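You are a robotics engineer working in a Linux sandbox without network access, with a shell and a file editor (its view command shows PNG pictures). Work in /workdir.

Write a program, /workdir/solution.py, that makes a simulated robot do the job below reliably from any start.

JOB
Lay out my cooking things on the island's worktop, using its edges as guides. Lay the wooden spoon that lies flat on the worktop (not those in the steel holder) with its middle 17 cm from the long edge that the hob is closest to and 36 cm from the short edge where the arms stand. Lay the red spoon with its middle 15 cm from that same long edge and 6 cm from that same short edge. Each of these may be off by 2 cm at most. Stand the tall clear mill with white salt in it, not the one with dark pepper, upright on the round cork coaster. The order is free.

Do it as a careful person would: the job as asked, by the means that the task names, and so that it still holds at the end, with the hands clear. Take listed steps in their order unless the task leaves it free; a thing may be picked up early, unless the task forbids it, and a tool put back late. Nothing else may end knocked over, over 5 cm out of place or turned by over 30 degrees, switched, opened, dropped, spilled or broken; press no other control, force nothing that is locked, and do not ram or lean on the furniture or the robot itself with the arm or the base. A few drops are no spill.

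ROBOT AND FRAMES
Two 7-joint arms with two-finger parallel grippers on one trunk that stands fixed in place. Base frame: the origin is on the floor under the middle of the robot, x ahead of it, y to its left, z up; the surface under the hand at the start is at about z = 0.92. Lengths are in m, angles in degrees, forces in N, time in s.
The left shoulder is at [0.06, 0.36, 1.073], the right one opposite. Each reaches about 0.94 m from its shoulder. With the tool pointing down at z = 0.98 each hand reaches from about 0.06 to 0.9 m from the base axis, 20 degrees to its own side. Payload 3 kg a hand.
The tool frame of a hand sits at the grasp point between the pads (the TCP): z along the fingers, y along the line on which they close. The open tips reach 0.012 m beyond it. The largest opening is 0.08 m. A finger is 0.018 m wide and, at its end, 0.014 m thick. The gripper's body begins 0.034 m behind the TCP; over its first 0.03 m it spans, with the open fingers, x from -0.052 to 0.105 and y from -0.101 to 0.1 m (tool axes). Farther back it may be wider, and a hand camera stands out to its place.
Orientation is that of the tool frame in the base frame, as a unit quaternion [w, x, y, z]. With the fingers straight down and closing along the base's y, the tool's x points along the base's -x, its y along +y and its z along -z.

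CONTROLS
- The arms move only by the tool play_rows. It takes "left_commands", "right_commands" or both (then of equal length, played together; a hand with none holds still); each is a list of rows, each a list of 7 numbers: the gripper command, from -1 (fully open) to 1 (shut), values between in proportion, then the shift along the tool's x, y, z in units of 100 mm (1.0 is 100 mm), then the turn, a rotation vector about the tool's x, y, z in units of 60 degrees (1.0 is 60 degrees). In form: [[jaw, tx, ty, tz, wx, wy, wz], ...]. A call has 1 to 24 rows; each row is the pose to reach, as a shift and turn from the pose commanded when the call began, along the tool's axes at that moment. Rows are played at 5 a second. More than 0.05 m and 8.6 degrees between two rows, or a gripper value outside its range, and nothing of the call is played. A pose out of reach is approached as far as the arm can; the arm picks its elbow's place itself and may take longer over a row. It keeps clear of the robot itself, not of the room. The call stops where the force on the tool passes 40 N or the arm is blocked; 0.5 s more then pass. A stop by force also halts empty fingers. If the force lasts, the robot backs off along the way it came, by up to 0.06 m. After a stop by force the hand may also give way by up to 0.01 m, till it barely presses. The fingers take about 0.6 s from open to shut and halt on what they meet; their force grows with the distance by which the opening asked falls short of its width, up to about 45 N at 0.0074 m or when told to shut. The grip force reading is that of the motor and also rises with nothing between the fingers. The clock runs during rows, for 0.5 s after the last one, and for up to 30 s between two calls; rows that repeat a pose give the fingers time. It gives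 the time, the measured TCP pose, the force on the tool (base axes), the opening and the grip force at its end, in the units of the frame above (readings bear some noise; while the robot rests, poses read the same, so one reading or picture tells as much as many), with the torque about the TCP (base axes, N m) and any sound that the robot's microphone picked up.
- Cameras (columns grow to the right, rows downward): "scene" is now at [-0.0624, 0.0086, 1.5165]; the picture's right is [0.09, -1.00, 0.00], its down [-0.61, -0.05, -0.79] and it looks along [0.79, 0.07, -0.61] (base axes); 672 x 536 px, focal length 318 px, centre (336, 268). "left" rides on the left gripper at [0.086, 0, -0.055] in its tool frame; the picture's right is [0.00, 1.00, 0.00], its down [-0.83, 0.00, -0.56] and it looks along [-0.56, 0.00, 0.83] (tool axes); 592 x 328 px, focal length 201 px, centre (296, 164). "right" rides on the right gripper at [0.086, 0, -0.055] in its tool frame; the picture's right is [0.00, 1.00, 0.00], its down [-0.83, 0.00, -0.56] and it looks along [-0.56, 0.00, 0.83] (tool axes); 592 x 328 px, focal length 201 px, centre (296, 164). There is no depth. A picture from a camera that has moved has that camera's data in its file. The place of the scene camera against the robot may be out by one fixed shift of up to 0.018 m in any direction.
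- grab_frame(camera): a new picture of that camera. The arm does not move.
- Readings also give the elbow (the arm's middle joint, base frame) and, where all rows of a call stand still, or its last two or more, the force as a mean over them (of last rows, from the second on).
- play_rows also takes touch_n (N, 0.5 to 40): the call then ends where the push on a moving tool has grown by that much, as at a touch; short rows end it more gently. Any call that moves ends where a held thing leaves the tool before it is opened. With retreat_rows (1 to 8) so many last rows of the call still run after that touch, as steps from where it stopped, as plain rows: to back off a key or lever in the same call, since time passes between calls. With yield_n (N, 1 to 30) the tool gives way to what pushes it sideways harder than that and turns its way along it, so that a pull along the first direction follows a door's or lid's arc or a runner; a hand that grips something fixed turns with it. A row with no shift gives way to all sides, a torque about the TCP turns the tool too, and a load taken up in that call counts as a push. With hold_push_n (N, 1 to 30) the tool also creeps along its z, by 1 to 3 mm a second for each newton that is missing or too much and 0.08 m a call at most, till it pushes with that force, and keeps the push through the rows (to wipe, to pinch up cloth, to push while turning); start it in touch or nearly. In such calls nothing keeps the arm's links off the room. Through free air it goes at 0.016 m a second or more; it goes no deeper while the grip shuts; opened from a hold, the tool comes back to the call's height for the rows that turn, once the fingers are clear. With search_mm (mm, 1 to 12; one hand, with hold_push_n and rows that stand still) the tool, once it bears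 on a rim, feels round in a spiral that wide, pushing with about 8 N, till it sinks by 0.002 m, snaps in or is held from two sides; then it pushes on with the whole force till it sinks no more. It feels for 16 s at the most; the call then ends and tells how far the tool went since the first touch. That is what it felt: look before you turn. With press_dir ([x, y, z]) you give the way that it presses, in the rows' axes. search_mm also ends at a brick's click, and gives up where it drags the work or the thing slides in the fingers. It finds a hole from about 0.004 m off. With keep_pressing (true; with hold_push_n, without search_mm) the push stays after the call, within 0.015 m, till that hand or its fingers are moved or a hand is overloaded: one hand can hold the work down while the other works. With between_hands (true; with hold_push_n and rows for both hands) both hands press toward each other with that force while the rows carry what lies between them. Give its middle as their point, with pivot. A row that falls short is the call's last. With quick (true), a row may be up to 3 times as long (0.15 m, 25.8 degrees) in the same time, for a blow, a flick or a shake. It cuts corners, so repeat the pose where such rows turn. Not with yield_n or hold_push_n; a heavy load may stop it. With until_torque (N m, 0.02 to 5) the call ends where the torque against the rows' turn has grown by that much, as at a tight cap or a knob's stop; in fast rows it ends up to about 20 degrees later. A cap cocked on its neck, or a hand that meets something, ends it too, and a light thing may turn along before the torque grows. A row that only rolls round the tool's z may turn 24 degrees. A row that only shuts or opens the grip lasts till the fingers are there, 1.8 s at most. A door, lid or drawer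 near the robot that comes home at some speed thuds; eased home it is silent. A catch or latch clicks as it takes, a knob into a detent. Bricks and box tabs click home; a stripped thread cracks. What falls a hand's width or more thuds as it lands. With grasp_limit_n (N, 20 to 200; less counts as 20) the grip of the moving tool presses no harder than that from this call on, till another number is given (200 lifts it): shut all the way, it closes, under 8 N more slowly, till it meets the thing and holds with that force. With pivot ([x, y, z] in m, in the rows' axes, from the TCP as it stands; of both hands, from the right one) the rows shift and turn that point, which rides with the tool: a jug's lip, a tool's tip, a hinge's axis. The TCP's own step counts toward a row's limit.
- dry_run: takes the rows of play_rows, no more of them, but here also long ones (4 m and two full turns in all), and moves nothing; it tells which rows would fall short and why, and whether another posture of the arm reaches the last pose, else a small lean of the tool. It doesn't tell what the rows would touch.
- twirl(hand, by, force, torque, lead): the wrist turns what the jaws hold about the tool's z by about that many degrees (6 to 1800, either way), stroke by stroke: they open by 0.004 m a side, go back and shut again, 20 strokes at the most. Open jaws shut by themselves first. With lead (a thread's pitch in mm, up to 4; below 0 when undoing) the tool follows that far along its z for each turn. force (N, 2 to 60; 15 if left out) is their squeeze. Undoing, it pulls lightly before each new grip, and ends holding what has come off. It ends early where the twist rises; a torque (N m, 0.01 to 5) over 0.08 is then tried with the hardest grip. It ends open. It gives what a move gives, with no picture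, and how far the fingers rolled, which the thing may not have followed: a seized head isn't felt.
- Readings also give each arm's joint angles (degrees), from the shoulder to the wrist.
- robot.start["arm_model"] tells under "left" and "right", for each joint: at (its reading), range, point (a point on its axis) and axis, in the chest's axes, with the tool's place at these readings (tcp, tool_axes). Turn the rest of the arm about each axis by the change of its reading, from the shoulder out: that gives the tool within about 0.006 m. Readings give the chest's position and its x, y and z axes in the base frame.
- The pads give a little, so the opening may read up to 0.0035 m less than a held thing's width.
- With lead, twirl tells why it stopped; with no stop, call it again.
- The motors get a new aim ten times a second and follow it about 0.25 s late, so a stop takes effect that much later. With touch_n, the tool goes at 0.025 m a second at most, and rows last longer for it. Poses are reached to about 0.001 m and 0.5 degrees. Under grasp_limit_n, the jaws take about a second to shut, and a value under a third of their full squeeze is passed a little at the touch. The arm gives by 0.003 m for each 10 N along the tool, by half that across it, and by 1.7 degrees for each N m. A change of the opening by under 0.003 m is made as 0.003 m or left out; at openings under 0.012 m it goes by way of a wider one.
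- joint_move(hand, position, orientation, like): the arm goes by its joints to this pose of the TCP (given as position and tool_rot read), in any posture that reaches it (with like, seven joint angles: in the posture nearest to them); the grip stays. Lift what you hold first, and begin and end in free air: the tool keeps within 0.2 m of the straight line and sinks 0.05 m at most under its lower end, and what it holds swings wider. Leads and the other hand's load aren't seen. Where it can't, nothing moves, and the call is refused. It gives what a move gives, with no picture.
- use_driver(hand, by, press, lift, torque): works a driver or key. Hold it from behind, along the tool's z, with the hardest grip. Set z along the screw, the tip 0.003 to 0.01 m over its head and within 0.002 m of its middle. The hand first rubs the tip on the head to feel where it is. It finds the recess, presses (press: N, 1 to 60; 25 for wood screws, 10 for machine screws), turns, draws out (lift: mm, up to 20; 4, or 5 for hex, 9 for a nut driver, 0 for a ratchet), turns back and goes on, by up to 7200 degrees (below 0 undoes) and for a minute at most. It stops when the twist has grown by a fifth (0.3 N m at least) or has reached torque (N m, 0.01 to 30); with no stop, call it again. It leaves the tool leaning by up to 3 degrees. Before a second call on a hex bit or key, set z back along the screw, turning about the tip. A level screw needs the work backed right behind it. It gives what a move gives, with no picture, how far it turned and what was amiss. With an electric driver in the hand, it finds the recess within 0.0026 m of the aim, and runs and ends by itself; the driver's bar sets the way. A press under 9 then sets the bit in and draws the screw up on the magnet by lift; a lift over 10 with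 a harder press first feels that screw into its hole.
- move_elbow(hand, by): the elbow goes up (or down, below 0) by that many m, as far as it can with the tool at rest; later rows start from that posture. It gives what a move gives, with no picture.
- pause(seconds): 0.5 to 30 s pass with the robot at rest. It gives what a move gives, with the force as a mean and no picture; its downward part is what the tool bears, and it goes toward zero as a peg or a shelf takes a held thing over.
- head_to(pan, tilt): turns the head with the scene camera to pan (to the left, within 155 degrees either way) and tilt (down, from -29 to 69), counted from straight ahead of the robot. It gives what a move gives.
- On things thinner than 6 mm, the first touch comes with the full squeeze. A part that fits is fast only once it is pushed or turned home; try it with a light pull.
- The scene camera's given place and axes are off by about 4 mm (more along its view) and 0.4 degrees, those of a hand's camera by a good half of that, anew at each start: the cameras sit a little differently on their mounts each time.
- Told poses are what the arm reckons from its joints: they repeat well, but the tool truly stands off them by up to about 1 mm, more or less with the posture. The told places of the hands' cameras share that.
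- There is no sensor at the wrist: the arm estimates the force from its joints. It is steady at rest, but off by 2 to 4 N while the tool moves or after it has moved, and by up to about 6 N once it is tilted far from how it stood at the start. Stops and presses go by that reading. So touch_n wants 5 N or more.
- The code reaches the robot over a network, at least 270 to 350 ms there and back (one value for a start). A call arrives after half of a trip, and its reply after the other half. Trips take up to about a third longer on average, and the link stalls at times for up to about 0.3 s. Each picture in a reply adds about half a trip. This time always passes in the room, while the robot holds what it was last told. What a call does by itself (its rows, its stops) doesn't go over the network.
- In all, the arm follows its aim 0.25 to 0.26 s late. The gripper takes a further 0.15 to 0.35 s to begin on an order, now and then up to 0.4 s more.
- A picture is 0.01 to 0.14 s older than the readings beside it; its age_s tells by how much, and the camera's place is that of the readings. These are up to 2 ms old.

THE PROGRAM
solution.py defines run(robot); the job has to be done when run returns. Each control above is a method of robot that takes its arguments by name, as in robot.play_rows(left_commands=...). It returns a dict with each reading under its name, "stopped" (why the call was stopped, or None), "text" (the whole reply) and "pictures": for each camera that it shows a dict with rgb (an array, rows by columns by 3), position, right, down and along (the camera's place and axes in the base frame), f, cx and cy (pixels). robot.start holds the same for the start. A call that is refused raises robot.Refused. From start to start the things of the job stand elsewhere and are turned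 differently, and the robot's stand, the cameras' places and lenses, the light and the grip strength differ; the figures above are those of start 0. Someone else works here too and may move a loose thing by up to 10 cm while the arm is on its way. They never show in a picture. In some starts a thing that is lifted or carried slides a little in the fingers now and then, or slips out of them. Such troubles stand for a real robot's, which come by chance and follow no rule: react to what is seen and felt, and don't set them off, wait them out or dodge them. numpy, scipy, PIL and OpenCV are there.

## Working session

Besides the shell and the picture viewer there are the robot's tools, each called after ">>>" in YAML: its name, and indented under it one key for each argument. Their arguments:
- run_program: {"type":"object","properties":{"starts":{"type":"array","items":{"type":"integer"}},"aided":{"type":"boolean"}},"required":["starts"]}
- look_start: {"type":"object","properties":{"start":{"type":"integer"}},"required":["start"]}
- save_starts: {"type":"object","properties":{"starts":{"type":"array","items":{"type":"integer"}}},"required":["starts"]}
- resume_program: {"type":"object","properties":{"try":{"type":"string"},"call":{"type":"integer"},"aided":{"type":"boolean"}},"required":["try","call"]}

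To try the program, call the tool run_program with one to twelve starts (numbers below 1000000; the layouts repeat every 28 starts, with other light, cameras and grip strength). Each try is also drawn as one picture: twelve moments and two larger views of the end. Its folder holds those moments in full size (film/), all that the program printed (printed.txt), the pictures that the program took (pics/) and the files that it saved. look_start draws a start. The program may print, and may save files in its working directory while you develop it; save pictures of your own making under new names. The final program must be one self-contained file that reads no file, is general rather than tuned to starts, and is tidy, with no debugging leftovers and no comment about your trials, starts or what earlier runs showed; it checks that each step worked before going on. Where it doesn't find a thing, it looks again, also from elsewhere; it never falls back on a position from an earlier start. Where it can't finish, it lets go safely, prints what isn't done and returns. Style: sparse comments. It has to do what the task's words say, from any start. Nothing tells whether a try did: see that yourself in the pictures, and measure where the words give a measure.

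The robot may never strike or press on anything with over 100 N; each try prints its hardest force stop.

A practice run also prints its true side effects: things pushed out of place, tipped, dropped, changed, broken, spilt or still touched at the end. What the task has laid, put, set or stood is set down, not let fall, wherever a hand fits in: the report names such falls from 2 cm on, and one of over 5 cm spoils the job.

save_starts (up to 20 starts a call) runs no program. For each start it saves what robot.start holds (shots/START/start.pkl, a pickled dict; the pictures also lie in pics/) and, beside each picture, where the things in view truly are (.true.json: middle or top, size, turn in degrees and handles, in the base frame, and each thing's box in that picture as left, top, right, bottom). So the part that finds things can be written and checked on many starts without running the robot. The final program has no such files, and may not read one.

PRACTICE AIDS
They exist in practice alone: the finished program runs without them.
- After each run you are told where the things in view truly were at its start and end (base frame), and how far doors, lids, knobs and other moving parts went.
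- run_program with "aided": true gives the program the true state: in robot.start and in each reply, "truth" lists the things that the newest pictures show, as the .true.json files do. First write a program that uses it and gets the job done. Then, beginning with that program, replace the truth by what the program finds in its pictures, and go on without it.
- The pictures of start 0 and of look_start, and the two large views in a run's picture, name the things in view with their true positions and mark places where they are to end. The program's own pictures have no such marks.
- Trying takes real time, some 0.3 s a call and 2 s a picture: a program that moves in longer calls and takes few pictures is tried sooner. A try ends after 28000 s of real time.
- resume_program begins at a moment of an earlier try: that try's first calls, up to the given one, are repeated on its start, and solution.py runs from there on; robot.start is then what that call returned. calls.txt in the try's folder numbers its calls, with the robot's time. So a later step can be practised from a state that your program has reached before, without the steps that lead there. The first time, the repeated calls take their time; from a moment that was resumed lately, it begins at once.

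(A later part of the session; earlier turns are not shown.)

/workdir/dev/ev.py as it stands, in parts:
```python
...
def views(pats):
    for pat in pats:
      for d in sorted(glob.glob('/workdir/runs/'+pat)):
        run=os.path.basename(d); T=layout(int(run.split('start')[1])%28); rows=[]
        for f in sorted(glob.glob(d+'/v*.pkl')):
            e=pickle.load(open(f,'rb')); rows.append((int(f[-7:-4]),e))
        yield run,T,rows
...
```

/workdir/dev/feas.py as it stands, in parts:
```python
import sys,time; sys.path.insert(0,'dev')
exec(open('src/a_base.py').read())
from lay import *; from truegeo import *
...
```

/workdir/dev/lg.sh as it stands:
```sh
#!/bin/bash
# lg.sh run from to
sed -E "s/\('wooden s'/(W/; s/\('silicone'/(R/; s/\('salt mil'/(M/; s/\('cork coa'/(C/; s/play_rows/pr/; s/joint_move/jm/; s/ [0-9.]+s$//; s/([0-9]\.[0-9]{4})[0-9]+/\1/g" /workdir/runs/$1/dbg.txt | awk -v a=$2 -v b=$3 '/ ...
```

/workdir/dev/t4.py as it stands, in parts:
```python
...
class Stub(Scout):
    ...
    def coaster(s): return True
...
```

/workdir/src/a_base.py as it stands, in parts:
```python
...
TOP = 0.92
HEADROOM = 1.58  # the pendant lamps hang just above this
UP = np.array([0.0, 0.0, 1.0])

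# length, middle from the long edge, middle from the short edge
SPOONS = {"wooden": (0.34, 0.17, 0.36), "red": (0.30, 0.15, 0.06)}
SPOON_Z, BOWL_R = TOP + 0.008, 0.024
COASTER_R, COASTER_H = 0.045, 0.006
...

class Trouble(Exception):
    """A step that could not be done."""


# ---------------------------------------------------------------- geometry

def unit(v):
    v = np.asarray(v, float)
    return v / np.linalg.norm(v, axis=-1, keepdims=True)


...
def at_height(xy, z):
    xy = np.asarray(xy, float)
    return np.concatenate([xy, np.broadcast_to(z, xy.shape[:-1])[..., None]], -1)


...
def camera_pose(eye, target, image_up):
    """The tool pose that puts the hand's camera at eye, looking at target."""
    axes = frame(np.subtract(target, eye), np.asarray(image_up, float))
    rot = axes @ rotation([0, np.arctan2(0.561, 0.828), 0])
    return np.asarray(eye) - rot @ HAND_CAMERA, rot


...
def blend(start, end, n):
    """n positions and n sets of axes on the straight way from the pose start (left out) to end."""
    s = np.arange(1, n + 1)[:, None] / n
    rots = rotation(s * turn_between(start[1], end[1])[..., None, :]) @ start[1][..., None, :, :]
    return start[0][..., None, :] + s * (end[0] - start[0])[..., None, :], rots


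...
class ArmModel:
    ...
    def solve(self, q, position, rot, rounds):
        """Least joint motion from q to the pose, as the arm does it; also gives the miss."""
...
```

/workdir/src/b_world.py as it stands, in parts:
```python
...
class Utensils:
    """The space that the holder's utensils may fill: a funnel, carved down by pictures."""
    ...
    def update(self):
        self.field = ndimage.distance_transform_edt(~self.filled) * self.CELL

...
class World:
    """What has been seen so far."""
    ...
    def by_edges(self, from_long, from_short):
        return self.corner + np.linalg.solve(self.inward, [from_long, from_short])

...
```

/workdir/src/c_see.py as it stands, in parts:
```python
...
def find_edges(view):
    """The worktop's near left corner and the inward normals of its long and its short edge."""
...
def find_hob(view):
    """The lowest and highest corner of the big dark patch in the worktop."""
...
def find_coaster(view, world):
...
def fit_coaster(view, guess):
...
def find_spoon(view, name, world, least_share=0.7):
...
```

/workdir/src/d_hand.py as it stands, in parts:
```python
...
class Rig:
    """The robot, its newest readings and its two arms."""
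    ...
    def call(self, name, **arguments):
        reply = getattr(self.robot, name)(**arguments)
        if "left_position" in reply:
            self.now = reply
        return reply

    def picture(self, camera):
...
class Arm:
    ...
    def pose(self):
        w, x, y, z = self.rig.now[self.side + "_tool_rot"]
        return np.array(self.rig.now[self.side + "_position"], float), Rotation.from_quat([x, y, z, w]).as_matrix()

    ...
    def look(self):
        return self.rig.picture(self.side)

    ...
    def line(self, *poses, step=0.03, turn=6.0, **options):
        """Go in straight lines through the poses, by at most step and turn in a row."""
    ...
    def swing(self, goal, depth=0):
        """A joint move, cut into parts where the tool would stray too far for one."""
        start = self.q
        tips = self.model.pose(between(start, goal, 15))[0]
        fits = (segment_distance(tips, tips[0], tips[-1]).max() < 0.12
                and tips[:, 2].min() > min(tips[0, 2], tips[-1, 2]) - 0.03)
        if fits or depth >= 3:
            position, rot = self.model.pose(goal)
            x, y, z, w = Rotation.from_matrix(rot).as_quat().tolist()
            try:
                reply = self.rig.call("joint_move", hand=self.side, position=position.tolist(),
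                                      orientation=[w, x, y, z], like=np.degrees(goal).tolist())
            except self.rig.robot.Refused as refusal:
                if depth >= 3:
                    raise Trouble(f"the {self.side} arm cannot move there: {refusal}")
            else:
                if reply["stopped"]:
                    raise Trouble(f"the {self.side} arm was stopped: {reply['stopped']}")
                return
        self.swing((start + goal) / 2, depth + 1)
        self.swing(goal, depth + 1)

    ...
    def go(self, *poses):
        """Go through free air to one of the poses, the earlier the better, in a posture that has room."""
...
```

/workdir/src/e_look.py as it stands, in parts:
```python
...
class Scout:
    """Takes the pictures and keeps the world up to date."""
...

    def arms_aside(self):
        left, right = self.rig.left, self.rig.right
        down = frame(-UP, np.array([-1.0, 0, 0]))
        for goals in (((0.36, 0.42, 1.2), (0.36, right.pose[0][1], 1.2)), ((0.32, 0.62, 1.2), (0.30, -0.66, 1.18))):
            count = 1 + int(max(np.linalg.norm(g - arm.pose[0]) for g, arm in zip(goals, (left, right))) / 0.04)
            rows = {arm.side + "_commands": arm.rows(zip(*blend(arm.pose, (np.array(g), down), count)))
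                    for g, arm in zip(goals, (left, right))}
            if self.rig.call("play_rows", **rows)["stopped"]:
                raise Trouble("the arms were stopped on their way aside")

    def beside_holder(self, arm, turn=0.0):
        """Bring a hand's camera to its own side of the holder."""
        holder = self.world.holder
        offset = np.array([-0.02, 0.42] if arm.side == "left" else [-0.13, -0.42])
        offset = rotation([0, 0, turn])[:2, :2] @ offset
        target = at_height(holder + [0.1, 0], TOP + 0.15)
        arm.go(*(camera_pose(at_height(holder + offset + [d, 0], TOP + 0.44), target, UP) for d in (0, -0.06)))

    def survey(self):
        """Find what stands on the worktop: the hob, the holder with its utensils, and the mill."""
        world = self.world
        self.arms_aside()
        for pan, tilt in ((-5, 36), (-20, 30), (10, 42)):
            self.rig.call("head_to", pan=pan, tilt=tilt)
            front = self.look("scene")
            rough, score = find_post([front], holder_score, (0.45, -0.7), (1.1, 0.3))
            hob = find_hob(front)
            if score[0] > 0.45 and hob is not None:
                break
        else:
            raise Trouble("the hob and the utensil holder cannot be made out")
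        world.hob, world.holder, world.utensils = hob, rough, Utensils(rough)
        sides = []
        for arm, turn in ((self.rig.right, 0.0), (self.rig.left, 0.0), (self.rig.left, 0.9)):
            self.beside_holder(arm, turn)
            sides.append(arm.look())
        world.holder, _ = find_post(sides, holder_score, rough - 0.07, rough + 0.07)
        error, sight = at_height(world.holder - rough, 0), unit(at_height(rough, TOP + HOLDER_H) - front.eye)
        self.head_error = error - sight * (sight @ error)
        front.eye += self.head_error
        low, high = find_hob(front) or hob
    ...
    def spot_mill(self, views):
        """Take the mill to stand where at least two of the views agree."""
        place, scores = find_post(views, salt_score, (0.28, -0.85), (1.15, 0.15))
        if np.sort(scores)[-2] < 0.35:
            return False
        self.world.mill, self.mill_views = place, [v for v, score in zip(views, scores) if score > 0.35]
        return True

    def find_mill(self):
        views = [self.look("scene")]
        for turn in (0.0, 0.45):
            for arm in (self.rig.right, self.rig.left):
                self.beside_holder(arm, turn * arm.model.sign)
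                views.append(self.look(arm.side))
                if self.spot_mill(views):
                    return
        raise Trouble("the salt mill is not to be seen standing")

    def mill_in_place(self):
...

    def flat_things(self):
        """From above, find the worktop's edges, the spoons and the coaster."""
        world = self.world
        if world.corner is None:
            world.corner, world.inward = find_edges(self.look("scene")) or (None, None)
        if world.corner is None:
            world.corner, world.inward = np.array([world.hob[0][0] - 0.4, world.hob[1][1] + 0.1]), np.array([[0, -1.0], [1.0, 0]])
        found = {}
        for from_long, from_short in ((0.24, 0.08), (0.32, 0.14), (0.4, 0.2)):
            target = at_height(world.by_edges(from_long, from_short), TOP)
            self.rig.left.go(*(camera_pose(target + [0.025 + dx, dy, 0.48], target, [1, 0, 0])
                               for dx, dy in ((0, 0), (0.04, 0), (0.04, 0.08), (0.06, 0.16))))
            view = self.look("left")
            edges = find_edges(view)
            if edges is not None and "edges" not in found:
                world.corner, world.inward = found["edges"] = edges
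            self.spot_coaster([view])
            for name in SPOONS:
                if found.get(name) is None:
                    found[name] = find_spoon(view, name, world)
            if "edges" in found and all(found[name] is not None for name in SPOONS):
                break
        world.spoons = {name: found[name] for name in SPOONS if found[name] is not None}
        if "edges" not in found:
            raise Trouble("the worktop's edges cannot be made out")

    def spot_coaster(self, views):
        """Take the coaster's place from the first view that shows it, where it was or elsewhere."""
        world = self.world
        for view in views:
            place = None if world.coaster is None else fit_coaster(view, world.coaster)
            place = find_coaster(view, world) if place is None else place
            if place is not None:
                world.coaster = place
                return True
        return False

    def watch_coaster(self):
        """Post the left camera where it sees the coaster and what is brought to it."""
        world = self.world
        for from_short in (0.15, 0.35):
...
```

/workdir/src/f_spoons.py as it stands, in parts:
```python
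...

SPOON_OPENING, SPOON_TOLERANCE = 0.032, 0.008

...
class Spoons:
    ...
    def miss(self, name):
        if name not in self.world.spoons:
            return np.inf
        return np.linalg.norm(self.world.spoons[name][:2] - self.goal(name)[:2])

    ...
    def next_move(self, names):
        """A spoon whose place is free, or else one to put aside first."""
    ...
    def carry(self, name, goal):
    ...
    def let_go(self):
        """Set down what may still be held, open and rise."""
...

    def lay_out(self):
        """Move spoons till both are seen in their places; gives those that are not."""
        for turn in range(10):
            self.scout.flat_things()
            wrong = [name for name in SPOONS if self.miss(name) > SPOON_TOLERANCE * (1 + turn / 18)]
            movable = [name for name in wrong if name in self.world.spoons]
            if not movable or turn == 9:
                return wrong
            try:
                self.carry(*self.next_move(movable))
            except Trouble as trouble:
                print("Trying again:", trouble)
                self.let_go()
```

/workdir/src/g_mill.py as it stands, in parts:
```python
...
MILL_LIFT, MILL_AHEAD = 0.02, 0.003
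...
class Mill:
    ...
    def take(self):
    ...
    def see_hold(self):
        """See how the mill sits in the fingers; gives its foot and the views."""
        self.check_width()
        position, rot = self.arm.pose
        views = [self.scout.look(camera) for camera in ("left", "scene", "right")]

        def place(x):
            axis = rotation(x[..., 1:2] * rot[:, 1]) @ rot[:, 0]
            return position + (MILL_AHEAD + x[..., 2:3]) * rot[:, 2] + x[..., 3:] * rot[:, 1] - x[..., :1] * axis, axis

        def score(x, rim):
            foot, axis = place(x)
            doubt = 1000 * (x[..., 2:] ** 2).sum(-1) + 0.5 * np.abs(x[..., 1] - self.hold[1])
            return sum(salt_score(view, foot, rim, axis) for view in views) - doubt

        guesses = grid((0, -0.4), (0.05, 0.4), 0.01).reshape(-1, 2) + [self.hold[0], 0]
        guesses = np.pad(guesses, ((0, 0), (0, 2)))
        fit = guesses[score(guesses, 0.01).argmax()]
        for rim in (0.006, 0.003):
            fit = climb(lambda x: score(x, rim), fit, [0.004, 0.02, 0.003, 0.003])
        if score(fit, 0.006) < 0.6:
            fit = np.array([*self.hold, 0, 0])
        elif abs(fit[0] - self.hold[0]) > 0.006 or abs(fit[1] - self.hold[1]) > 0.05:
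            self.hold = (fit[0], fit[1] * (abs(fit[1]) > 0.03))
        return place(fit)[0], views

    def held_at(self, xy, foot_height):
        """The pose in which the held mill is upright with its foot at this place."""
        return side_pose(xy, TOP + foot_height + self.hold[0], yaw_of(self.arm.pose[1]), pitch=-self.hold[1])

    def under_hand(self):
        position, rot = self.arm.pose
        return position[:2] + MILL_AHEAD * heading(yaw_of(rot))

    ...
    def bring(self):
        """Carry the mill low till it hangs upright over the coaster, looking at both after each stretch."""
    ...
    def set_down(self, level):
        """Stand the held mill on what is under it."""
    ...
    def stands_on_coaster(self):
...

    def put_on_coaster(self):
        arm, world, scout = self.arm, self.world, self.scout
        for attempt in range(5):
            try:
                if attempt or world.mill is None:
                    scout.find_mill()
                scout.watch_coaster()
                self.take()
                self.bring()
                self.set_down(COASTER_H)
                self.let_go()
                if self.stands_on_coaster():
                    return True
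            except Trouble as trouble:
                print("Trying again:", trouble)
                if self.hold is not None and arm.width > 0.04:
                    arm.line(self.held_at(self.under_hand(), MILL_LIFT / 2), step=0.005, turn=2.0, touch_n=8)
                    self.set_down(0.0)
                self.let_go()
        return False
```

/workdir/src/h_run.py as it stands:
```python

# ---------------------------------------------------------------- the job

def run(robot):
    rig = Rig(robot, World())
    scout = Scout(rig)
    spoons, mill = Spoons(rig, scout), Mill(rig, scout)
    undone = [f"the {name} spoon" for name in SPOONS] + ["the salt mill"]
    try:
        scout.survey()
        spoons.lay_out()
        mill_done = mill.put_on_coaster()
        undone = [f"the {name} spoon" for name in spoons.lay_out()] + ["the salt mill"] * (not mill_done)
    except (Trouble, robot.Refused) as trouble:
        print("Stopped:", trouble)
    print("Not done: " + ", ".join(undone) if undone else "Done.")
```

```bash
cd /workdir; cp -r src dev/src_008; python3 - <<'E'
import re
def sub(f,a,b):
    s=open(f).read(); assert s.count(a)==1,(f,a,s.count(a)); open(f,'w').write(s.replace(a,b))
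sub('src/a_base.py','''class Trouble(Exception):
    """A step that could not be done."""
''','''class Trouble(Exception):
    """A step that could not be done."""


class Refusal(Trouble):
    """A call that the robot did not take."""
''')
sub('src/a_base.py','''UP = np.array([0.0, 0.0, 1.0])
''','''UP = np.array([0.0, 0.0, 1.0])
FINGERS_DOWN = np.diag([-1.0, 1.0, -1.0])
ASIDE = {"left": np.array([0.32, 0.62, 1.2]), "right": np.array([0.30, -0.66, 1.18])}
''')
sub('src/d_hand.py','''        reply = getattr(self.robot, name)(**arguments)
''','''        try:
            reply = getattr(self.robot, name)(**arguments)
        except self.robot.Refused as refusal:
            raise Refusal(f"{name} was refused: {refusal}") from None
''')
sub('src/d_hand.py','''            except self.rig.robot.Refused as refusal:
                if depth >= 3:
                    raise Trouble(f"the {self.side} arm cannot move there: {refusal}")
''','''            except Refusal:
                if depth >= 3:
                    raise
''')
s=open('src/e_look.py').read()
a=s.index('    def arms_aside'); b=s.index('    def beside_holder')
s=s[:a]+'''    def look_round(self):
        return [self.look(camera) for camera in ("left", "scene", "right")]

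    def arms_aside(self):
        arms = self.rig.left, self.rig.right
        drawn_back = np.array([[0.36, 0.42, 1.2], [0.36, arms[1].pose[0][1], 1.2]])
        for goals in (drawn_back, ASIDE.values()):
            count = 1 + int(max(np.linalg.norm(goal - arm.pose[0]) for goal, arm in zip(goals, arms)) / 0.04)
            rows = {arm.side + "_commands": arm.rows(zip(*blend(arm.pose, (goal, FINGERS_DOWN), count)))
                    for goal, arm in zip(goals, arms)}
            if self.rig.call("play_rows", **rows)["stopped"]:
                raise Trouble("the arms were stopped on their way aside")

'''+s[b:]
a=s.index('    def flat_things')
s=s[:a]+'''    def flat_things(self):
        """From above, find the worktop's edges, the spoons and the coaster."""
        world, edges, spoons = self.world, None, {}
        for from_long, from_short in ((0.24, 0.09), (0.32, 0.15), (0.4, 0.21)):
            target = at_height(world.by_edges(from_long, from_short), TOP)
            self.rig.left.go(*(camera_pose(target + [dx, dy, 0.48], target, [1, 0, 0])
                               for dx, dy in ((0.025, 0), (0.065, 0), (0.065, 0.08), (0.085, 0.16))))
            view = self.look("left")
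            edges = edges or find_edges(view)
            if edges:
                world.corner, world.inward = edges
            self.spot_coaster([view])
            places = {name: find_spoon(view, name, world) for name in SPOONS if name not in spoons}
            spoons.update({name: place for name, place in places.items() if place is not None})
            if edges and len(spoons) == len(SPOONS):
                break
        world.spoons = spoons
        if not edges:
            raise Trouble("the worktop's edges cannot be made out from above")

    def spot_coaster(self, views):
        """Place the coaster by the views that show it, each surer across its line of sight than along it."""
        world, places, weights = self.world, [], []
        for view in views:
            place = None if world.coaster is None else fit_coaster(view, world.coaster)
            place = find_coaster(view, world) if place is None else place
            if place is not None and not (places and np.linalg.norm(place - places[0]) > 0.025):
                sight = unit(place - view.eye[:2])
                places.append(place)
                weights.append(np.eye(2) - 0.9 * np.outer(sight, sight))
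        if len(places) > 1:
            world.coaster = np.linalg.solve(sum(weights), sum(w @ place for w, place in zip(weights, places)))
        elif places and (world.coaster is None or np.linalg.norm(places[0] - world.coaster) > 0.012):
            world.coaster = places[0]
        return bool(places)

    def watch_coaster(self):
        """Post the left camera where it sees the coaster and what is brought to it."""
        world = self.world
        for from_short in (0.15, 0.35, 0.15):
            spot = world.by_edges(0.65, from_short) if world.coaster is None else world.coaster
            target = at_height(spot, TOP + 0.09)
            self.rig.left.go(*(camera_pose(target + offset, target, UP)
                               for offset in ([0.03, 0.35, 0.26], [0.1, 0.35, 0.28], [-0.06, 0.4, 0.3])))
            if not self.spot_coaster([self.look("left"), self.look("scene")]):
                world.coaster = None
            elif np.linalg.norm(world.coaster - spot) < 0.04:
                return
        if world.coaster is None:
            raise Trouble("the coaster is not to be seen")
'''
open('src/e_look.py','w').write(s)
sub('src/e_look.py','''            hob = find_hob(front)
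            if score[0] > 0.45 and hob is not None:
                break
        else:
            raise Trouble("the hob and the utensil holder cannot be made out")
        world.hob, world.holder, world.utensils = hob, rough, Utensils(rough)
''','''            hob, edges = find_hob(front), find_edges(front)
            if score[0] > 0.45 and hob and edges:
                break
        else:
            raise Trouble("the worktop, the hob and the utensil holder cannot be made out")
        world.corner, world.inward = edges
        world.hob, world.holder, world.utensils = hob, rough, Utensils(rough)
''')
sub('src/e_look.py','''        views = [self.look("scene")]
        for turn in (0.0, 0.45):
            for arm in (self.rig.right, self.rig.left):
                self.beside_holder(arm, turn * arm.model.sign)
                views.append(self.look(arm.side))
                if self.spot_mill(views):
                    return
        raise Trouble("the salt mill is not to be seen standing")
''','''        views = self.look_round()
        for turn, arm in itertools.product((0.0, 0.45), (self.rig.left, self.rig.right)):
            if self.spot_mill(views):
                return
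            self.beside_holder(arm, turn * arm.model.sign)
            views.append(self.look(arm.side))
        if not self.spot_mill(views):
            raise Trouble("the salt mill is not to be seen standing")
''')
s=open('src/f_spoons.py').read()
a=s.index('    def lay_out')
s=s[:a]+'''    def lay_out(self):
        """Move spoons till both are seen in their places; gives those that are not."""
        wrong = list(SPOONS)
        for turn, tolerance in enumerate(np.linspace(*SPOON_TOLERANCES, SPOON_TURNS), 1):
            try:
                self.scout.flat_things()
                wrong = [name for name in SPOONS if self.miss(name) > tolerance]
                movable = [name for name in wrong if name in self.world.spoons]
                if not movable or turn == SPOON_TURNS:
                    break
                self.carry(*self.next_move(movable))
            except Trouble as trouble:
                print("Trouble:", trouble)
                self.let_go()
        return wrong
'''
s=s.replace('SPOON_OPENING, SPOON_TOLERANCE = 0.032, 0.008','SPOON_OPENING, SPOON_TOLERANCES, SPOON_TURNS = 0.032, (0.008, 0.013), 10')
open('src/f_spoons.py','w').write(s)
s=open('src/g_mill.py').read()
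s=s.replace('[self.scout.look(camera) for camera in ("left", "scene", "right")]','self.scout.look_round()')
a=s.index('    def put_on_coaster')
s=s[:a]+'''    def put_on_coaster(self):
        """Move the mill till it is seen to stand on the coaster; gives whether it does."""
        arm, world, scout = self.arm, self.world, self.scout
        for _ in range(4):
            try:
                if not scout.mill_views:
                    scout.find_mill()
                scout.watch_coaster()
                if np.linalg.norm(world.mill - world.coaster) < COASTER_R and self.stands_on_coaster():
                    return True
                self.take()
                self.bring()
                self.set_down(COASTER_H)
                self.let_go()
                if self.stands_on_coaster():
                    return True
            except Trouble as trouble:
                print("Trouble:", trouble)
                if self.hold is not None and arm.width > 0.04:
                    arm.line(self.held_at(self.under_hand(), MILL_LIFT / 2), step=0.005, turn=2.0, touch_n=8)
                    self.set_down(0.0)
                self.let_go()
            scout.mill_views = []
        return False
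'''
open('src/g_mill.py','w').write(s)
open('src/h_run.py','w').write('''

# ---------------------------------------------------------------- the job

def run(robot):
    rig = Rig(robot, World())
    scout = Scout(rig)
    spoons, mill = Spoons(rig, scout), Mill(rig, scout)
    wrong, mill_done = list(SPOONS), False
    try:
        scout.survey()
        wrong = spoons.lay_out()
        mill_done = mill.put_on_coaster()
        # Either step may have disturbed the other's work.
        wrong = spoons.lay_out()
        mill_done = mill_done and (mill.stands_on_coaster() or mill.put_on_coaster())
        rig.right.go((ASIDE["right"], FINGERS_DOWN))
    except Trouble as trouble:
        print("Stopped:", trouble)
    undone = [f"the {name} spoon" for name in wrong] + ["the salt mill"] * (not mill_done)
    print("Not done: " + ", ".join(undone) if undone else "Done.")
''')
E
dev/build.sh dbg; python3 -c "
for s in range(200,260): print(s,s%28,end='; ')"
```

```text
200 4; 201 5; 202 6; 203 7; 204 8; 205 9; 206 10; 207 11; 208 12; 209 13; 210 14; 211 15; 212 16; 213 17; 214 18; 215 19; 216 20; 217 21; 218 22; 219 23; 220 24; 221 25; 222 26; 223 27; 224 0; 225 1; 226 2; 227 3; 228 4; 229 5; 230 6; 231 7; 232 8; 233 9; 234 10; 235 11; 236 12; 237 13; 238 14; 239 15; 240 16; 241 17; 242 18; 243 19; 244 20; 245 21; 246 22; 247 23; 248 24; 249 25; 250 26; 251 27; 252 0; 253 1; 254 2; 255 3; 256 4; 257 5; 258 6; 259 7; 
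```

>>> run_program:
  starts: [200,201,202,203,204,205,206,207,208,209,210,211]
  aided: true

```text
start 200: the program ran to its end; ended at 183 s after 101 calls; force stops 0; side effects: none; picture: runs/009_start200/film.png
truly, at the start (base frame, m): wooden spoon middle [0.587, 0.264, 0.927], turned 90.0 degrees; island far end top [0.5, 0.03, 0.92], turned 90.0 degrees; silicone spoon middle [0.398, 0.106, 0.927], turned 90.0 degrees; salt mill middle [0.837, -0.43, 1.085], turned 87.0 degrees; cork coaster middle [0.345, -0.192, 0.923], turned -162.0 degrees; wooden spoon middle [0.695, -0.216, 1.104], turned 129.0 degrees; wooden spoon middle [0.675, -0.258, 1.117], turned -153.0 degrees; wooden spoon middle [0.692, -0.235, 1.08], turned 131.0 degrees; silicone spatula middle [0.719, -0.213, 1.077], turned 121.0 degrees; utensil holder middle [0.715, -0.245, 1.02], turned 90.0 degrees; salt mill top middle [0.837, -0.43, 1.277], turned to -0.0 degrees (shut 0.0, open 360.0)
truly, at the end (base frame, m): wooden spoon middle [0.657, 0.233, 0.927], turned 90.0 degrees; island far end top [0.5, 0.03, 0.92], turned 90.0 degrees; silicone spoon middle [0.355, 0.252, 0.927], turned 90.0 degrees; salt mill middle [0.348, -0.189, 1.091], turned 140.0 degrees; cork coaster middle [0.345, -0.192, 0.923], turned -162.0 degrees; salt mill top middle [0.348, -0.189, 1.283], turned to 0.1 degrees (shut 0.0, open 360.0)
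truly, parts that move: salt mill top turns from 0 (shut) to 360 (open) degrees: -0 at the start, -0 to 0.1 on the way, 0.1 at the end; right front burner knob turns from 0 (shut) to 160 (open) degrees: 0 at the start, 0 to 0 on the way, 0 at the end; pepper mill top turns from 0 (shut) to 360 (open) degrees: 0 at the start, 0 to 0 on the way, 0 at the end
Done.

start 201: the program ran to its end; ended at 195 s after 102 calls; force stops 0; side effects: none; picture: runs/009_start201/film.png
truly, at the start (base frame, m): wooden spoon middle [0.405, 0.06, 0.927], turned 90.0 degrees; island far end top [0.5, 0.03, 0.92], turned 90.0 degrees; silicone spoon middle [0.599, 0.02, 0.927], turned 90.0 degrees; salt mill middle [0.865, -0.225, 1.085], turned 39.0 degrees; cork coaster middle [0.525, -0.228, 0.923], turned 143.0 degrees; wooden spoon middle [0.675, -0.258, 1.117], turned -153.0 degrees; wooden spoon middle [0.695, -0.216, 1.104], turned 129.0 degrees; wooden spoon middle [0.692, -0.235, 1.08], turned 131.0 degrees; silicone spatula middle [0.719, -0.213, 1.077], turned 121.0 degrees; utensil holder middle [0.715, -0.245, 1.02], turned 90.0 degrees; salt mill top middle [0.865, -0.225, 1.277], turned to -0.0 degrees (shut 0.0, open 360.0)
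truly, at the end (base frame, m): wooden spoon middle [0.655, 0.23, 0.927], turned 90.0 degrees; island far end top [0.5, 0.03, 0.92], turned 90.0 degrees; silicone spoon middle [0.352, 0.251, 0.927], turned 90.0 degrees; salt mill middle [0.524, -0.229, 1.091], turned 15.0 degrees; cork coaster middle [0.525, -0.228, 0.923], turned 143.0 degrees; salt mill top middle [0.524, -0.229, 1.283], turned to -0.5 degrees (shut 0.0, open 360.0)
truly, parts that move: salt mill top turns from 0 (shut) to 360 (open) degrees: -0 at the start, -0.5 to -0 on the way, -0.5 at the end; right front burner knob turns from 0 (shut) to 160 (open) degrees: 0 at the start, 0 to 0 on the way, 0 at the end; pepper mill top turns from 0 (shut) to 360 (open) degrees: 0 at the start, 0 to 0 on the way, 0 at the end
Done.

start 202: the program ran to its end; ended at 195 s after 104 calls; force stops 0; side effects: none; picture: runs/009_start202/film.png
truly, at the start (base frame, m): wooden spoon middle [0.351, 0.177, 0.927], turned 90.0 degrees; island far end top [0.5, 0.08, 0.92], turned 90.0 degrees; silicone spoon middle [0.559, 0.203, 0.927], turned 90.0 degrees; salt mill middle [0.953, -0.339, 1.085], turned 1.0 degrees; cork coaster middle [0.44, -0.256, 0.923], turned -136.0 degrees; wooden spoon middle [0.675, -0.208, 1.117], turned -153.0 degrees; wooden spoon middle [0.695, -0.166, 1.104], turned 129.0 degrees; wooden spoon middle [0.692, -0.185, 1.08], turned 131.0 degrees; silicone spatula middle [0.719, -0.163, 1.077], turned 121.0 degrees; utensil holder middle [0.715, -0.195, 1.02], turned 90.0 degrees
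truly, at the end (base frame, m): wooden spoon middle [0.659, 0.282, 0.927], turned 90.0 degrees; island far end top [0.5, 0.08, 0.92], turned 90.0 degrees; silicone spoon middle [0.355, 0.301, 0.927], turned 90.0 degrees; salt mill middle [0.443, -0.256, 1.091], turned 67.0 degrees; cork coaster middle [0.44, -0.256, 0.923], turned -136.0 degrees; salt mill top middle [0.443, -0.256, 1.283], turned to -1.0 degrees (shut 0.0, open 360.0)
truly, parts that move: salt mill top turns from 0 (shut) to 360 (open) degrees: -0 at the start, -1 to -0 on the way, -1 at the end; right front burner knob turns from 0 (shut) to 160 (open) degrees: 0 at the start, 0 to 0 on the way, 0 at the end; pepper mill top turns from 0 (shut) to 360 (open) degrees: 0 at the start, 0 to 0 on the way, 0 at the end
Done.

start 203: the program ran to its end; ended at 206 s after 112 calls; force stops 0; side effects: none; picture: runs/009_start203/film.png
truly, at the start (base frame, m): wooden spoon middle [0.511, 0.034, 0.927], turned 90.0 degrees; island far end top [0.5, 0.13, 0.92], turned 90.0 degrees; silicone spoon middle [0.647, 0.132, 0.927], turned 90.0 degrees; salt mill middle [0.998, -0.313, 1.085], turned -111.0 degrees; cork coaster middle [0.375, -0.195, 0.923], turned -124.0 degrees; wooden spoon middle [0.675, -0.158, 1.117], turned -153.0 degrees; wooden spoon middle [0.695, -0.116, 1.104], turned 129.0 degrees; wooden spoon middle [0.692, -0.135, 1.08], turned 131.0 degrees; silicone spatula middle [0.719, -0.113, 1.077], turned 121.0 degrees; utensil holder middle [0.715, -0.145, 1.02], turned 90.0 degrees
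truly, at the end (base frame, m): wooden spoon middle [0.657, 0.327, 0.927], turned 90.0 degrees; island far end top [0.5, 0.13, 0.92], turned 90.0 degrees; silicone spoon middle [0.355, 0.347, 0.927], turned 90.0 degrees; salt mill middle [0.375, -0.192, 1.091], turned 9.0 degrees; cork coaster middle [0.375, -0.195, 0.923], turned -124.0 degrees; salt mill top middle [0.375, -0.192, 1.283], turned to 0.8 degrees (shut 0.0, open 360.0)
truly, parts that move: salt mill top turns from 0 (shut) to 360 (open) degrees: -0 at the start, -0 to 0.8 on the way, 0.8 at the end; right front burner knob turns from 0 (shut) to 160 (open) degrees: 0 at the start, 0 to 0 on the way, 0 at the end; pepper mill top turns from 0 (shut) to 360 (open) degrees: 0 at the start, 0 to 0 on the way, 0 at the end
Done.

start 204: the program ran to its end; ended at 205 s after 126 calls; force stops 0; side effects: none; picture: runs/009_start204/film.png
truly, at the start (base frame, m): wooden spoon middle [0.59, -0.011, 0.927], turned 90.0 degrees; island far end top [0.55, 0.03, 0.92], turned 90.0 degrees; silicone spoon middle [0.369, -0.044, 0.927], turned 90.0 degrees; salt mill middle [0.935, -0.29, 1.085], turned -129.0 degrees; cork coaster middle [0.498, -0.278, 0.923], turned 105.0 degrees; wooden spoon middle [0.725, -0.258, 1.117], turned -153.0 degrees; wooden spoon middle [0.745, -0.216, 1.104], turned 129.0 degrees; wooden spoon middle [0.742, -0.235, 1.08], turned 131.0 degrees; silicone spatula middle [0.769, -0.213, 1.077], turned 121.0 degrees; utensil holder middle [0.765, -0.245, 1.02], turned 90.0 degrees
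truly, at the end (base frame, m): wooden spoon middle [0.708, 0.234, 0.927], turned 89.0 degrees; island far end top [0.55, 0.03, 0.92], turned 90.0 degrees; silicone spoon middle [0.407, 0.254, 0.927], turned 90.0 degrees; salt mill middle [0.496, -0.274, 1.091], turned -63.0 degrees; cork coaster middle [0.498, -0.278, 0.923], turned 105.0 degrees; salt mill top middle [0.496, -0.274, 1.283], turned to -0.3 degrees (shut 0.0, open 360.0)
truly, parts that move: salt mill top turns from 0 (shut) to 360 (open) degrees: -0 at the start, -0.3 to -0 on the way, -0.3 at the end; right front burner knob turns from 0 (shut) to 160 (open) degrees: 0 at the start, 0 to 0 on the way, 0 at the end; pepper mill top turns from 0 (shut) to 360 (open) degrees: 0 at the start, 0 to 0 on the way, 0 at the end
Done.

start 205: the program ran to its end; ended at 194 s after 110 calls; force stops 0; side effects: none; picture: runs/009_start205/film.png
truly, at the start (base frame, m): wooden spoon middle [0.683, 0.21, 0.927], turned 90.0 degrees; island far end top [0.55, 0.08, 0.92], turned 90.0 degrees; silicone spoon middle [0.535, 0.053, 0.927], turned 90.0 degrees; salt mill middle [0.916, -0.232, 1.085], turned -158.0 degrees; cork coaster middle [0.549, -0.243, 0.923], turned 32.0 degrees; wooden spoon middle [0.725, -0.208, 1.117], turned -153.0 degrees; wooden spoon middle [0.745, -0.166, 1.104], turned 129.0 degrees; wooden spoon middle [0.742, -0.185, 1.08], turned 131.0 degrees; silicone spatula middle [0.769, -0.163, 1.077], turned 121.0 degrees; utensil holder middle [0.765, -0.195, 1.02], turned 90.0 degrees
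truly, at the end (base frame, m): wooden spoon middle [0.709, 0.281, 0.927], turned 89.0 degrees; island far end top [0.55, 0.08, 0.92], turned 90.0 degrees; silicone spoon middle [0.412, 0.3, 0.927], turned 89.0 degrees; salt mill middle [0.551, -0.238, 1.091], turned -129.0 degrees; cork coaster middle [0.549, -0.243, 0.923], turned 32.0 degrees
truly, parts that move: salt mill top turns from 0 (shut) to 360 (open) degrees: -0 at the start, -0 to -0 on the way, -0 at the end; right front burner knob turns from 0 (shut) to 160 (open) degrees: 0 at the start, 0 to 0 on the way, 0 at the end; pepper mill top turns from 0 (shut) to 360 (open) degrees: 0 at the start, 0 to 0 on the way, 0 at the end
Done.

start 206: the program ran to its end; ended at 171 s after 93 calls; force stops 0; side effects: none; picture: runs/009_start206/film.png
truly, at the start (base frame, m): wooden spoon middle [0.324, 0.189, 0.927], turned 90.0 degrees; island far end top [0.5, 0.03, 0.92], turned 90.0 degrees; silicone spoon middle [0.406, -0.048, 0.927], turned 90.0 degrees; salt mill middle [0.709, -0.357, 1.085], turned -71.0 degrees; cork coaster middle [0.43, -0.278, 0.923], turned 125.0 degrees; wooden spoon middle [0.695, -0.216, 1.104], turned 129.0 degrees; wooden spoon middle [0.675, -0.258, 1.117], turned -153.0 degrees; salt mill top middle [0.709, -0.357, 1.277], turned to -0.0 degrees (shut 0.0, open 360.0); wooden spoon middle [0.692, -0.235, 1.08], turned 131.0 degrees; silicone spatula middle [0.719, -0.213, 1.077], turned 121.0 degrees; utensil holder middle [0.715, -0.245, 1.02], turned 90.0 degrees
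truly, at the end (base frame, m): wooden spoon middle [0.658, 0.231, 0.927], turned 89.0 degrees; island far end top [0.5, 0.03, 0.92], turned 90.0 degrees; silicone spoon middle [0.358, 0.251, 0.927], turned 90.0 degrees; salt mill middle [0.428, -0.272, 1.091], turned -47.0 degrees; cork coaster middle [0.43, -0.278, 0.923], turned 125.0 degrees; salt mill top middle [0.428, -0.272, 1.283], turned to -0.0 degrees (shut 0.0, open 360.0)
truly, parts that move: salt mill top turns from 0 (shut) to 360 (open) degrees: -0 at the start, -0 to -0 on the way, -0 at the end; right front burner knob turns from 0 (shut) to 160 (open) degrees: 0 at the start, 0 to 0 on the way, 0 at the end
Done.

start 207: the program ran to its end; ended at 237 s after 136 calls; force stops 0; side effects: none; picture: runs/009_start207/film.png
truly, at the start (base frame, m): wooden spoon middle [0.404, 0.088, 0.927], turned 90.0 degrees; island far end top [0.5, 0.03, 0.92], turned 90.0 degrees; silicone spoon middle [0.643, 0.076, 0.927], turned 90.0 degrees; salt mill middle [0.972, -0.242, 1.085], turned -159.0 degrees; cork coaster middle [0.505, -0.224, 0.923], turned -150.0 degrees; wooden spoon middle [0.695, -0.216, 1.104], turned 129.0 degrees; wooden spoon middle [0.675, -0.258, 1.117], turned -153.0 degrees; wooden spoon middle [0.692, -0.235, 1.08], turned 131.0 degrees; silicone spatula middle [0.719, -0.213, 1.077], turned 121.0 degrees; utensil holder middle [0.715, -0.245, 1.02], turned 90.0 degrees; right back burner cap middle [0.892, -0.058, 0.949], turned -180.0 degrees
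truly, at the end (base frame, m): wooden spoon middle [0.657, 0.234, 0.927], turned 90.0 degrees; island far end top [0.5, 0.03, 0.92], turned 90.0 degrees; silicone spoon middle [0.355, 0.252, 0.927], turned 90.0 degrees; salt mill middle [0.506, -0.224, 1.091], turned -125.0 degrees; cork coaster middle [0.505, -0.224, 0.923], turned -150.0 degrees; salt mill top middle [0.506, -0.224, 1.283], turned to -0.3 degrees (shut 0.0, open 360.0)
truly, parts that move: right front burner knob turns from 0 (shut) to 160 (open) degrees: 0 at the start, 0 to 0 on the way, 0 at the end; salt mill top turns from 0 (shut) to 360 (open) degrees: -0 at the start, -0.3 to -0 on the way, -0.3 at the end; pepper mill top turns from 0 (shut) to 360 (open) degrees: 0 at the start, 0 to 0 on the way, 0 at the end
Done.

start 208: the program ran to its end; ended at 159 s after 91 calls; force stops 0; side effects: none; picture: runs/009_start208/film.png
truly, at the start (base frame, m): wooden spoon middle [0.43, 0.13, 0.927], turned 90.0 degrees; island far end top [0.55, 0.03, 0.92], turned 90.0 degrees; silicone spoon middle [0.679, 0.049, 0.927], turned 90.0 degrees; salt mill middle [0.927, -0.216, 1.085], turned -75.0 degrees; cork coaster middle [0.48, -0.285, 0.923], turned -50.0 degrees; wooden spoon middle [0.725, -0.258, 1.117], turned -153.0 degrees; wooden spoon middle [0.745, -0.216, 1.104], turned 129.0 degrees; wooden spoon middle [0.742, -0.235, 1.08], turned 131.0 degrees; silicone spatula middle [0.769, -0.213, 1.077], turned 121.0 degrees; utensil holder middle [0.765, -0.245, 1.02], turned 90.0 degrees
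truly, at the end (base frame, m): wooden spoon middle [0.709, 0.233, 0.927], turned 90.0 degrees; island far end top [0.55, 0.03, 0.92], turned 90.0 degrees; silicone spoon middle [0.408, 0.251, 0.927], turned 90.0 degrees; salt mill middle [0.927, -0.216, 1.085], turned -75.0 degrees; cork coaster middle [0.48, -0.285, 0.923], turned -50.0 degrees
truly, parts that move: salt mill top turns from 0 (shut) to 360 (open) degrees: -0 at the start, -0 to -0 on the way, -0 at the end; right front burner knob turns from 0 (shut) to 160 (open) degrees: 0 at the start, 0 to 0 on the way, 0 at the end
Trouble: no room to take the salt mill
Trouble: no room to take the salt mill
Trouble: no room to take the salt mill
Trouble: no room to take the salt mill
Not done: the salt mill

start 209: the program ran to its end; ended at 168 s after 92 calls; force stops 0; side effects: none; picture: runs/009_start209/film.png
truly, at the start (base frame, m): wooden spoon middle [0.646, 0.118, 0.927], turned 90.0 degrees; island far end top [0.55, 0.08, 0.92], turned 90.0 degrees; silicone spoon middle [0.416, 0.221, 0.927], turned 90.0 degrees; salt mill middle [0.757, -0.313, 1.085], turned 125.0 degrees; cork coaster middle [0.384, -0.259, 0.923], turned -180.0 degrees; wooden spoon middle [0.745, -0.166, 1.104], turned 129.0 degrees; wooden spoon middle [0.725, -0.208, 1.117], turned -153.0 degrees; wooden spoon middle [0.742, -0.185, 1.08], turned 131.0 degrees; silicone spatula middle [0.769, -0.163, 1.077], turned 121.0 degrees; salt mill top middle [0.757, -0.313, 1.277], turned to 0.0 degrees (shut 0.0, open 360.0); utensil holder middle [0.765, -0.195, 1.02], turned 90.0 degrees
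truly, at the end (base frame, m): wooden spoon middle [0.708, 0.28, 0.927], turned 89.0 degrees; island far end top [0.55, 0.08, 0.92], turned 90.0 degrees; silicone spoon middle [0.407, 0.3, 0.927], turned 90.0 degrees; salt mill middle [0.382, -0.255, 1.091], turned 156.0 degrees; cork coaster middle [0.384, -0.259, 0.923], turned -180.0 degrees; salt mill top middle [0.382, -0.255, 1.283], turned to 0.0 degrees (shut 0.0, open 360.0)
truly, parts that move: salt mill top turns from 0 (shut) to 360 (open) degrees: 0 at the start, 0 to 0 on the way, 0 at the end; right front burner knob turns from 0 (shut) to 160 (open) degrees: 0 at the start, 0 to 0 on the way, 0 at the end
Done.

start 210: the program ran to its end; ended at 185 s after 100 calls; force stops 0; side effects: none; picture: runs/009_start210/film.png
truly, at the start (base frame, m): wooden spoon middle [0.395, 0.191, 0.927], turned 90.0 degrees; island far end top [0.55, 0.03, 0.92], turned 90.0 degrees; silicone spoon middle [0.611, 0.029, 0.927], turned 90.0 degrees; salt mill middle [0.851, -0.372, 1.085], turned 100.0 degrees; cork coaster middle [0.466, -0.298, 0.923], turned -177.0 degrees; wooden spoon middle [0.725, -0.258, 1.117], turned -153.0 degrees; wooden spoon middle [0.745, -0.216, 1.104], turned 129.0 degrees; wooden spoon middle [0.742, -0.235, 1.08], turned 131.0 degrees; silicone spatula middle [0.769, -0.213, 1.077], turned 121.0 degrees; utensil holder middle [0.765, -0.245, 1.02], turned 90.0 degrees
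truly, at the end (base frame, m): wooden spoon middle [0.708, 0.23, 0.927], turned 90.0 degrees; island far end top [0.55, 0.03, 0.92], turned 90.0 degrees; silicone spoon middle [0.408, 0.249, 0.927], turned 90.0 degrees; salt mill middle [0.465, -0.295, 1.091], turned 126.0 degrees; cork coaster middle [0.466, -0.298, 0.923], turned -177.0 degrees; salt mill top middle [0.465, -0.295, 1.283], turned to -0.5 degrees (shut 0.0, open 360.0)
truly, parts that move: salt mill top turns from 0 (shut) to 360 (open) degrees: 0 at the start, -0.5 to 0 on the way, -0.5 at the end; right front burner knob turns from 0 (shut) to 160 (open) degrees: 0 at the start, 0 to 0 on the way, 0 at the end
Done.

start 211: the program ran to its end; ended at 211 s after 115 calls; force stops 0; side effects: none; picture: runs/009_start211/film.png
truly, at the start (base frame, m): wooden spoon middle [0.359, 0.159, 0.927], turned 90.0 degrees; island far end top [0.5, 0.03, 0.92], turned 90.0 degrees; silicone spoon middle [0.434, 0.082, 0.927], turned 90.0 degrees; salt mill middle [0.865, -0.337, 1.085], turned 22.0 degrees; cork coaster middle [0.49, -0.192, 0.923], turned -29.0 degrees; wooden spoon middle [0.695, -0.216, 1.104], turned 129.0 degrees; wooden spoon middle [0.675, -0.258, 1.117], turned -153.0 degrees; wooden spoon middle [0.692, -0.235, 1.08], turned 131.0 degrees; silicone spatula middle [0.719, -0.213, 1.077], turned 121.0 degrees; utensil holder middle [0.715, -0.245, 1.02], turned 90.0 degrees
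truly, at the end (base frame, m): wooden spoon middle [0.652, 0.232, 0.927], turned 89.0 degrees; island far end top [0.5, 0.03, 0.92], turned 90.0 degrees; silicone spoon middle [0.349, 0.249, 0.927], turned 90.0 degrees; salt mill middle [0.488, -0.192, 1.091], turned 31.0 degrees; cork coaster middle [0.49, -0.192, 0.923], turned -29.0 degrees; salt mill top middle [0.488, -0.191, 1.283], turned to 0.0 degrees (shut 0.0, open 360.0)
truly, parts that move: salt mill top turns from 0 (shut) to 360 (open) degrees: -0 at the start, -0 to -0 on the way, 0 at the end; right front burner knob turns from 0 (shut) to 160 (open) degrees: 0 at the start, 0 to 0 on the way, 0 at the end; pepper mill top turns from 0 (shut) to 360 (open) degrees: 0 at the start, 0 to 0 on the way, 0 at the end
Done.
```

```bash
cd /workdir; dev/lg.sh 009_start208 1 14 200; dev/lg.sh 009_start208 66 92 200 | grep -v " pic "
```

```text
1 pr left t 2.3 [0.3599, 0.4201, 1.1995] w 0.08 F [-0.3, 0.3, 1.4] q [-1, -47, -7, 140, -5, 86, -6] 
2 pr left t 5.5 [0.3201, 0.6196, 1.2008] w 0.08 F [0.1, -1.5, 2.3] q [-8, -40, -27, 132, -17, 85, -28] 
3 head_to right t 6.9 [0.2999, -0.6593, 1.1812] w 0.08 F [-1.8, 0.6, -0.4] q [-2, -42, -37, 132, -24, 84, -28] 
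4 pic scene [(W, [0.43, 0.13, 0.927], 6), (R, [0.679, 0.049, 0.927], 6), (M, [0.927, -0.216, 1.085], 0), (C, [0.48, -0.285, 0.923], 0)]
  find_post [] -> [[0.7294, -0.2352], [0.8037]] 
  find_hob [] -> [[0.785, -0.17], [1.72, 0.275]] 
  find_edges [] -> [[0.3042, 0.3972], [[-0.0055, -1.0], [1.0, -0.0049]]] 
5 jm right t 12.0 [0.6279, -0.6029, 1.2763] w 0.08 F [-2.4, 2.5, -1.8] q [-27, 17, -21, 95, 92, 110, 69] 
6 pic right [(W, [0.43, 0.13, 0.927], 6), (R, [0.679, 0.049, 0.927], 6), (M, [0.927, -0.216, 1.085], 0), (C, [0.48, -0.285, 0.923], 0)]
7 jm left t 16.4 [0.7245, 0.1309, 1.275] w 0.08 F [0.8, -0.6, 2.2] q [8, 12, -2, 99, 99, 71, 67] 
8 pic left [(W, [0.43, 0.13, 0.927], 6), (R, [0.679, 0.049, 0.927], 6), (M, [0.927, -0.216, 1.085], 0), (C, [0.48, -0.285, 0.923], 0)]
9 jm left t 20.9 [0.5939, 0.1384, 1.1741] w 0.08 F [0.7, 0.3, 0.8] q [29, -8, -2, 119, -21, 51, 14] 
10 jm left t 24.8 [0.4411, -0.0199, 1.278] w 0.08 F [1.7, 2.2, 2.9] q [53, -27, -5, 138, -142, 32, -37] 
11 pic left [(W, [0.43, 0.13, 0.927], 6), (R, [0.679, 0.049, 0.927], 6), (M, [0.927, -0.216, 1.085], 0), (C, [0.48, -0.285, 0.923], 0)]
  find_post [] -> [[0.7694, -0.2444], [0.8029, 0.7272, 0.6407]] 
  find_hob [] -> [[0.815, -0.175], [1.775, 0.28]] 
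  find_post [] -> [[0.9287, -0.2137], [0.484, 0.8182, 0.8946, 0.8644]] 
12 jm left t 31.2 [0.3729, 0.1568, 1.3084] w 0.08 F [1.0, -0.3, 2.1] q [63, -48, -12, 132, -34, 77, -124] 
13 pic left [(W, [0.43, 0.13, 0.927], 6), (R, [0.679, 0.049, 0.927], 6), (M, [0.927, -0.216, 1.085], 0), (C, [0.48, -0.285, 0.923], 0)]
  find_edges [] -> [[0.3475, 0.403], [[0.0001, -1.0], [1.0, -0.002]]] 
  find_coaster [] -> [0.482, -0.2804] 
  spot_coaster [] -> True [0.482, -0.2804]
  find_spoon ['wooden'] -> [0.433, 0.132, 1.5687] 
  find_spoon ['red'] -> [0.6808, 0.051, 1.5678] 
  miss ['wooden'] -> 0.2921 
  miss ['red'] -> 0.3401 
  next_move [] -> ['wooden', [0.557, 0.183, 1.5688]] 
  plan ['wooden'] -> [[0.9009, -0.3253, -0.385, 2.5272, -0.1512, 0.9228, -0.9474], [0.495, 0.1575, 1.5688], [0.02, -0.0, -0.0, 1.0, 0.0058]] 
14 jm left t 35.5 [0.4335, 0.152, 1.0228] w 0.08 F [-0.9, 0.2, 2.3] q [49, -18, -20, 145, -8, 53, -55] 
66 jm left t 121.4 [0.4172, 0.1628, 1.3088] w 0.0796 F [0.1, -0.5, 2.5] q [38, -41, -2, 130, -21, 66, -139] 
  find_edges [] -> [[0.3485, 0.4029], [[0.0004, -1.0], [1.0, -0.0038]]] 
  spot_coaster [] -> True [0.482, -0.2804]
  find_spoon ['wooden'] -> [0.7105, 0.235, 1.5643] 
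  find_spoon ['red'] -> [0.4105, 0.2546, 1.5674] 
  miss ['wooden'] -> 0.0033 
  miss ['red'] -> 0.003 
68 jm left t 127.8 [0.5073, 0.019, 1.1814] w 0.0796 F [-1.3, -1.3, 1.8] q [31, -5, -12, 130, 95, 76, 54] 
  spot_coaster [] -> True [0.4824, -0.2858]
  best_ways [0.0] -> ['arr(12, 8)', 'arr(12,)'] 
  ! plan Trouble('no room to take the salt mill')
  find_post [] -> [[0.9269, -0.2168], [0.6662, 0.54, 0.7982]] 
74 jm left t 133.8 [0.5082, 0.0136, 1.1814] w 0.0796 F [-0.7, -0.4, 2.3] q [31, -5, -12, 130, 96, 76, 54] 
  spot_coaster [] -> True [0.4821, -0.2857]
  best_ways [0.0] -> ['arr(12, 8)', 'arr(12,)'] 
  ! plan Trouble('no room to take the salt mill')
  find_post [] -> [[0.9284, -0.2145], [0.6323, 0.5105, 0.7997]] 
80 jm left t 139.7 [0.5081, 0.0136, 1.1815] w 0.0796 F [-0.7, -0.5, 2.3] q [31, -5, -12, 130, 96, 76, 54] 
  spot_coaster [] -> True [0.4821, -0.2857]
  best_ways [0.0] -> ['arr(12, 8)', 'arr(12,)'] 
  ! plan Trouble('no room to take the salt mill')
  find_post [] -> [[0.928, -0.2152], [0.6589, 0.5044, 0.7922]] 
86 jm left t 145.4 [0.5081, 0.0136, 1.1815] w 0.0796 F [-0.8, -0.4, 2.3] q [31, -5, -12, 130, 96, 76, 54] 
  spot_coaster [] -> True [0.4821, -0.2857]
  best_ways [0.0] -> ['arr(12, 8)', 'arr(12,)'] 
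  ! plan Trouble('no room to take the salt mill')
89 jm left t 153.8 [0.4173, 0.1627, 1.3087] w 0.0796 F [0.6, -1.0, 1.2] q [42, -41, -4, 130, -23, 67, -137] 
  find_edges [] -> [[0.3472, 0.4028], [[0.0003, -1.0], [1.0, -0.0008]]] 
  spot_coaster [] -> True [0.4821, -0.2857]
  find_spoon ['wooden'] -> [0.7106, 0.2349, 1.5665] 
  find_spoon ['red'] -> [0.4102, 0.2547, 1.5685] 
  miss ['wooden'] -> 0.004 
  miss ['red'] -> 0.0036 
91 jm right t 158.5 [0.3004, -0.6599, 1.1798] w 0.08 F [-0.2, 1.4, -0.7] q [-43, -32, -7, 134, -4, 78, -48] 
```

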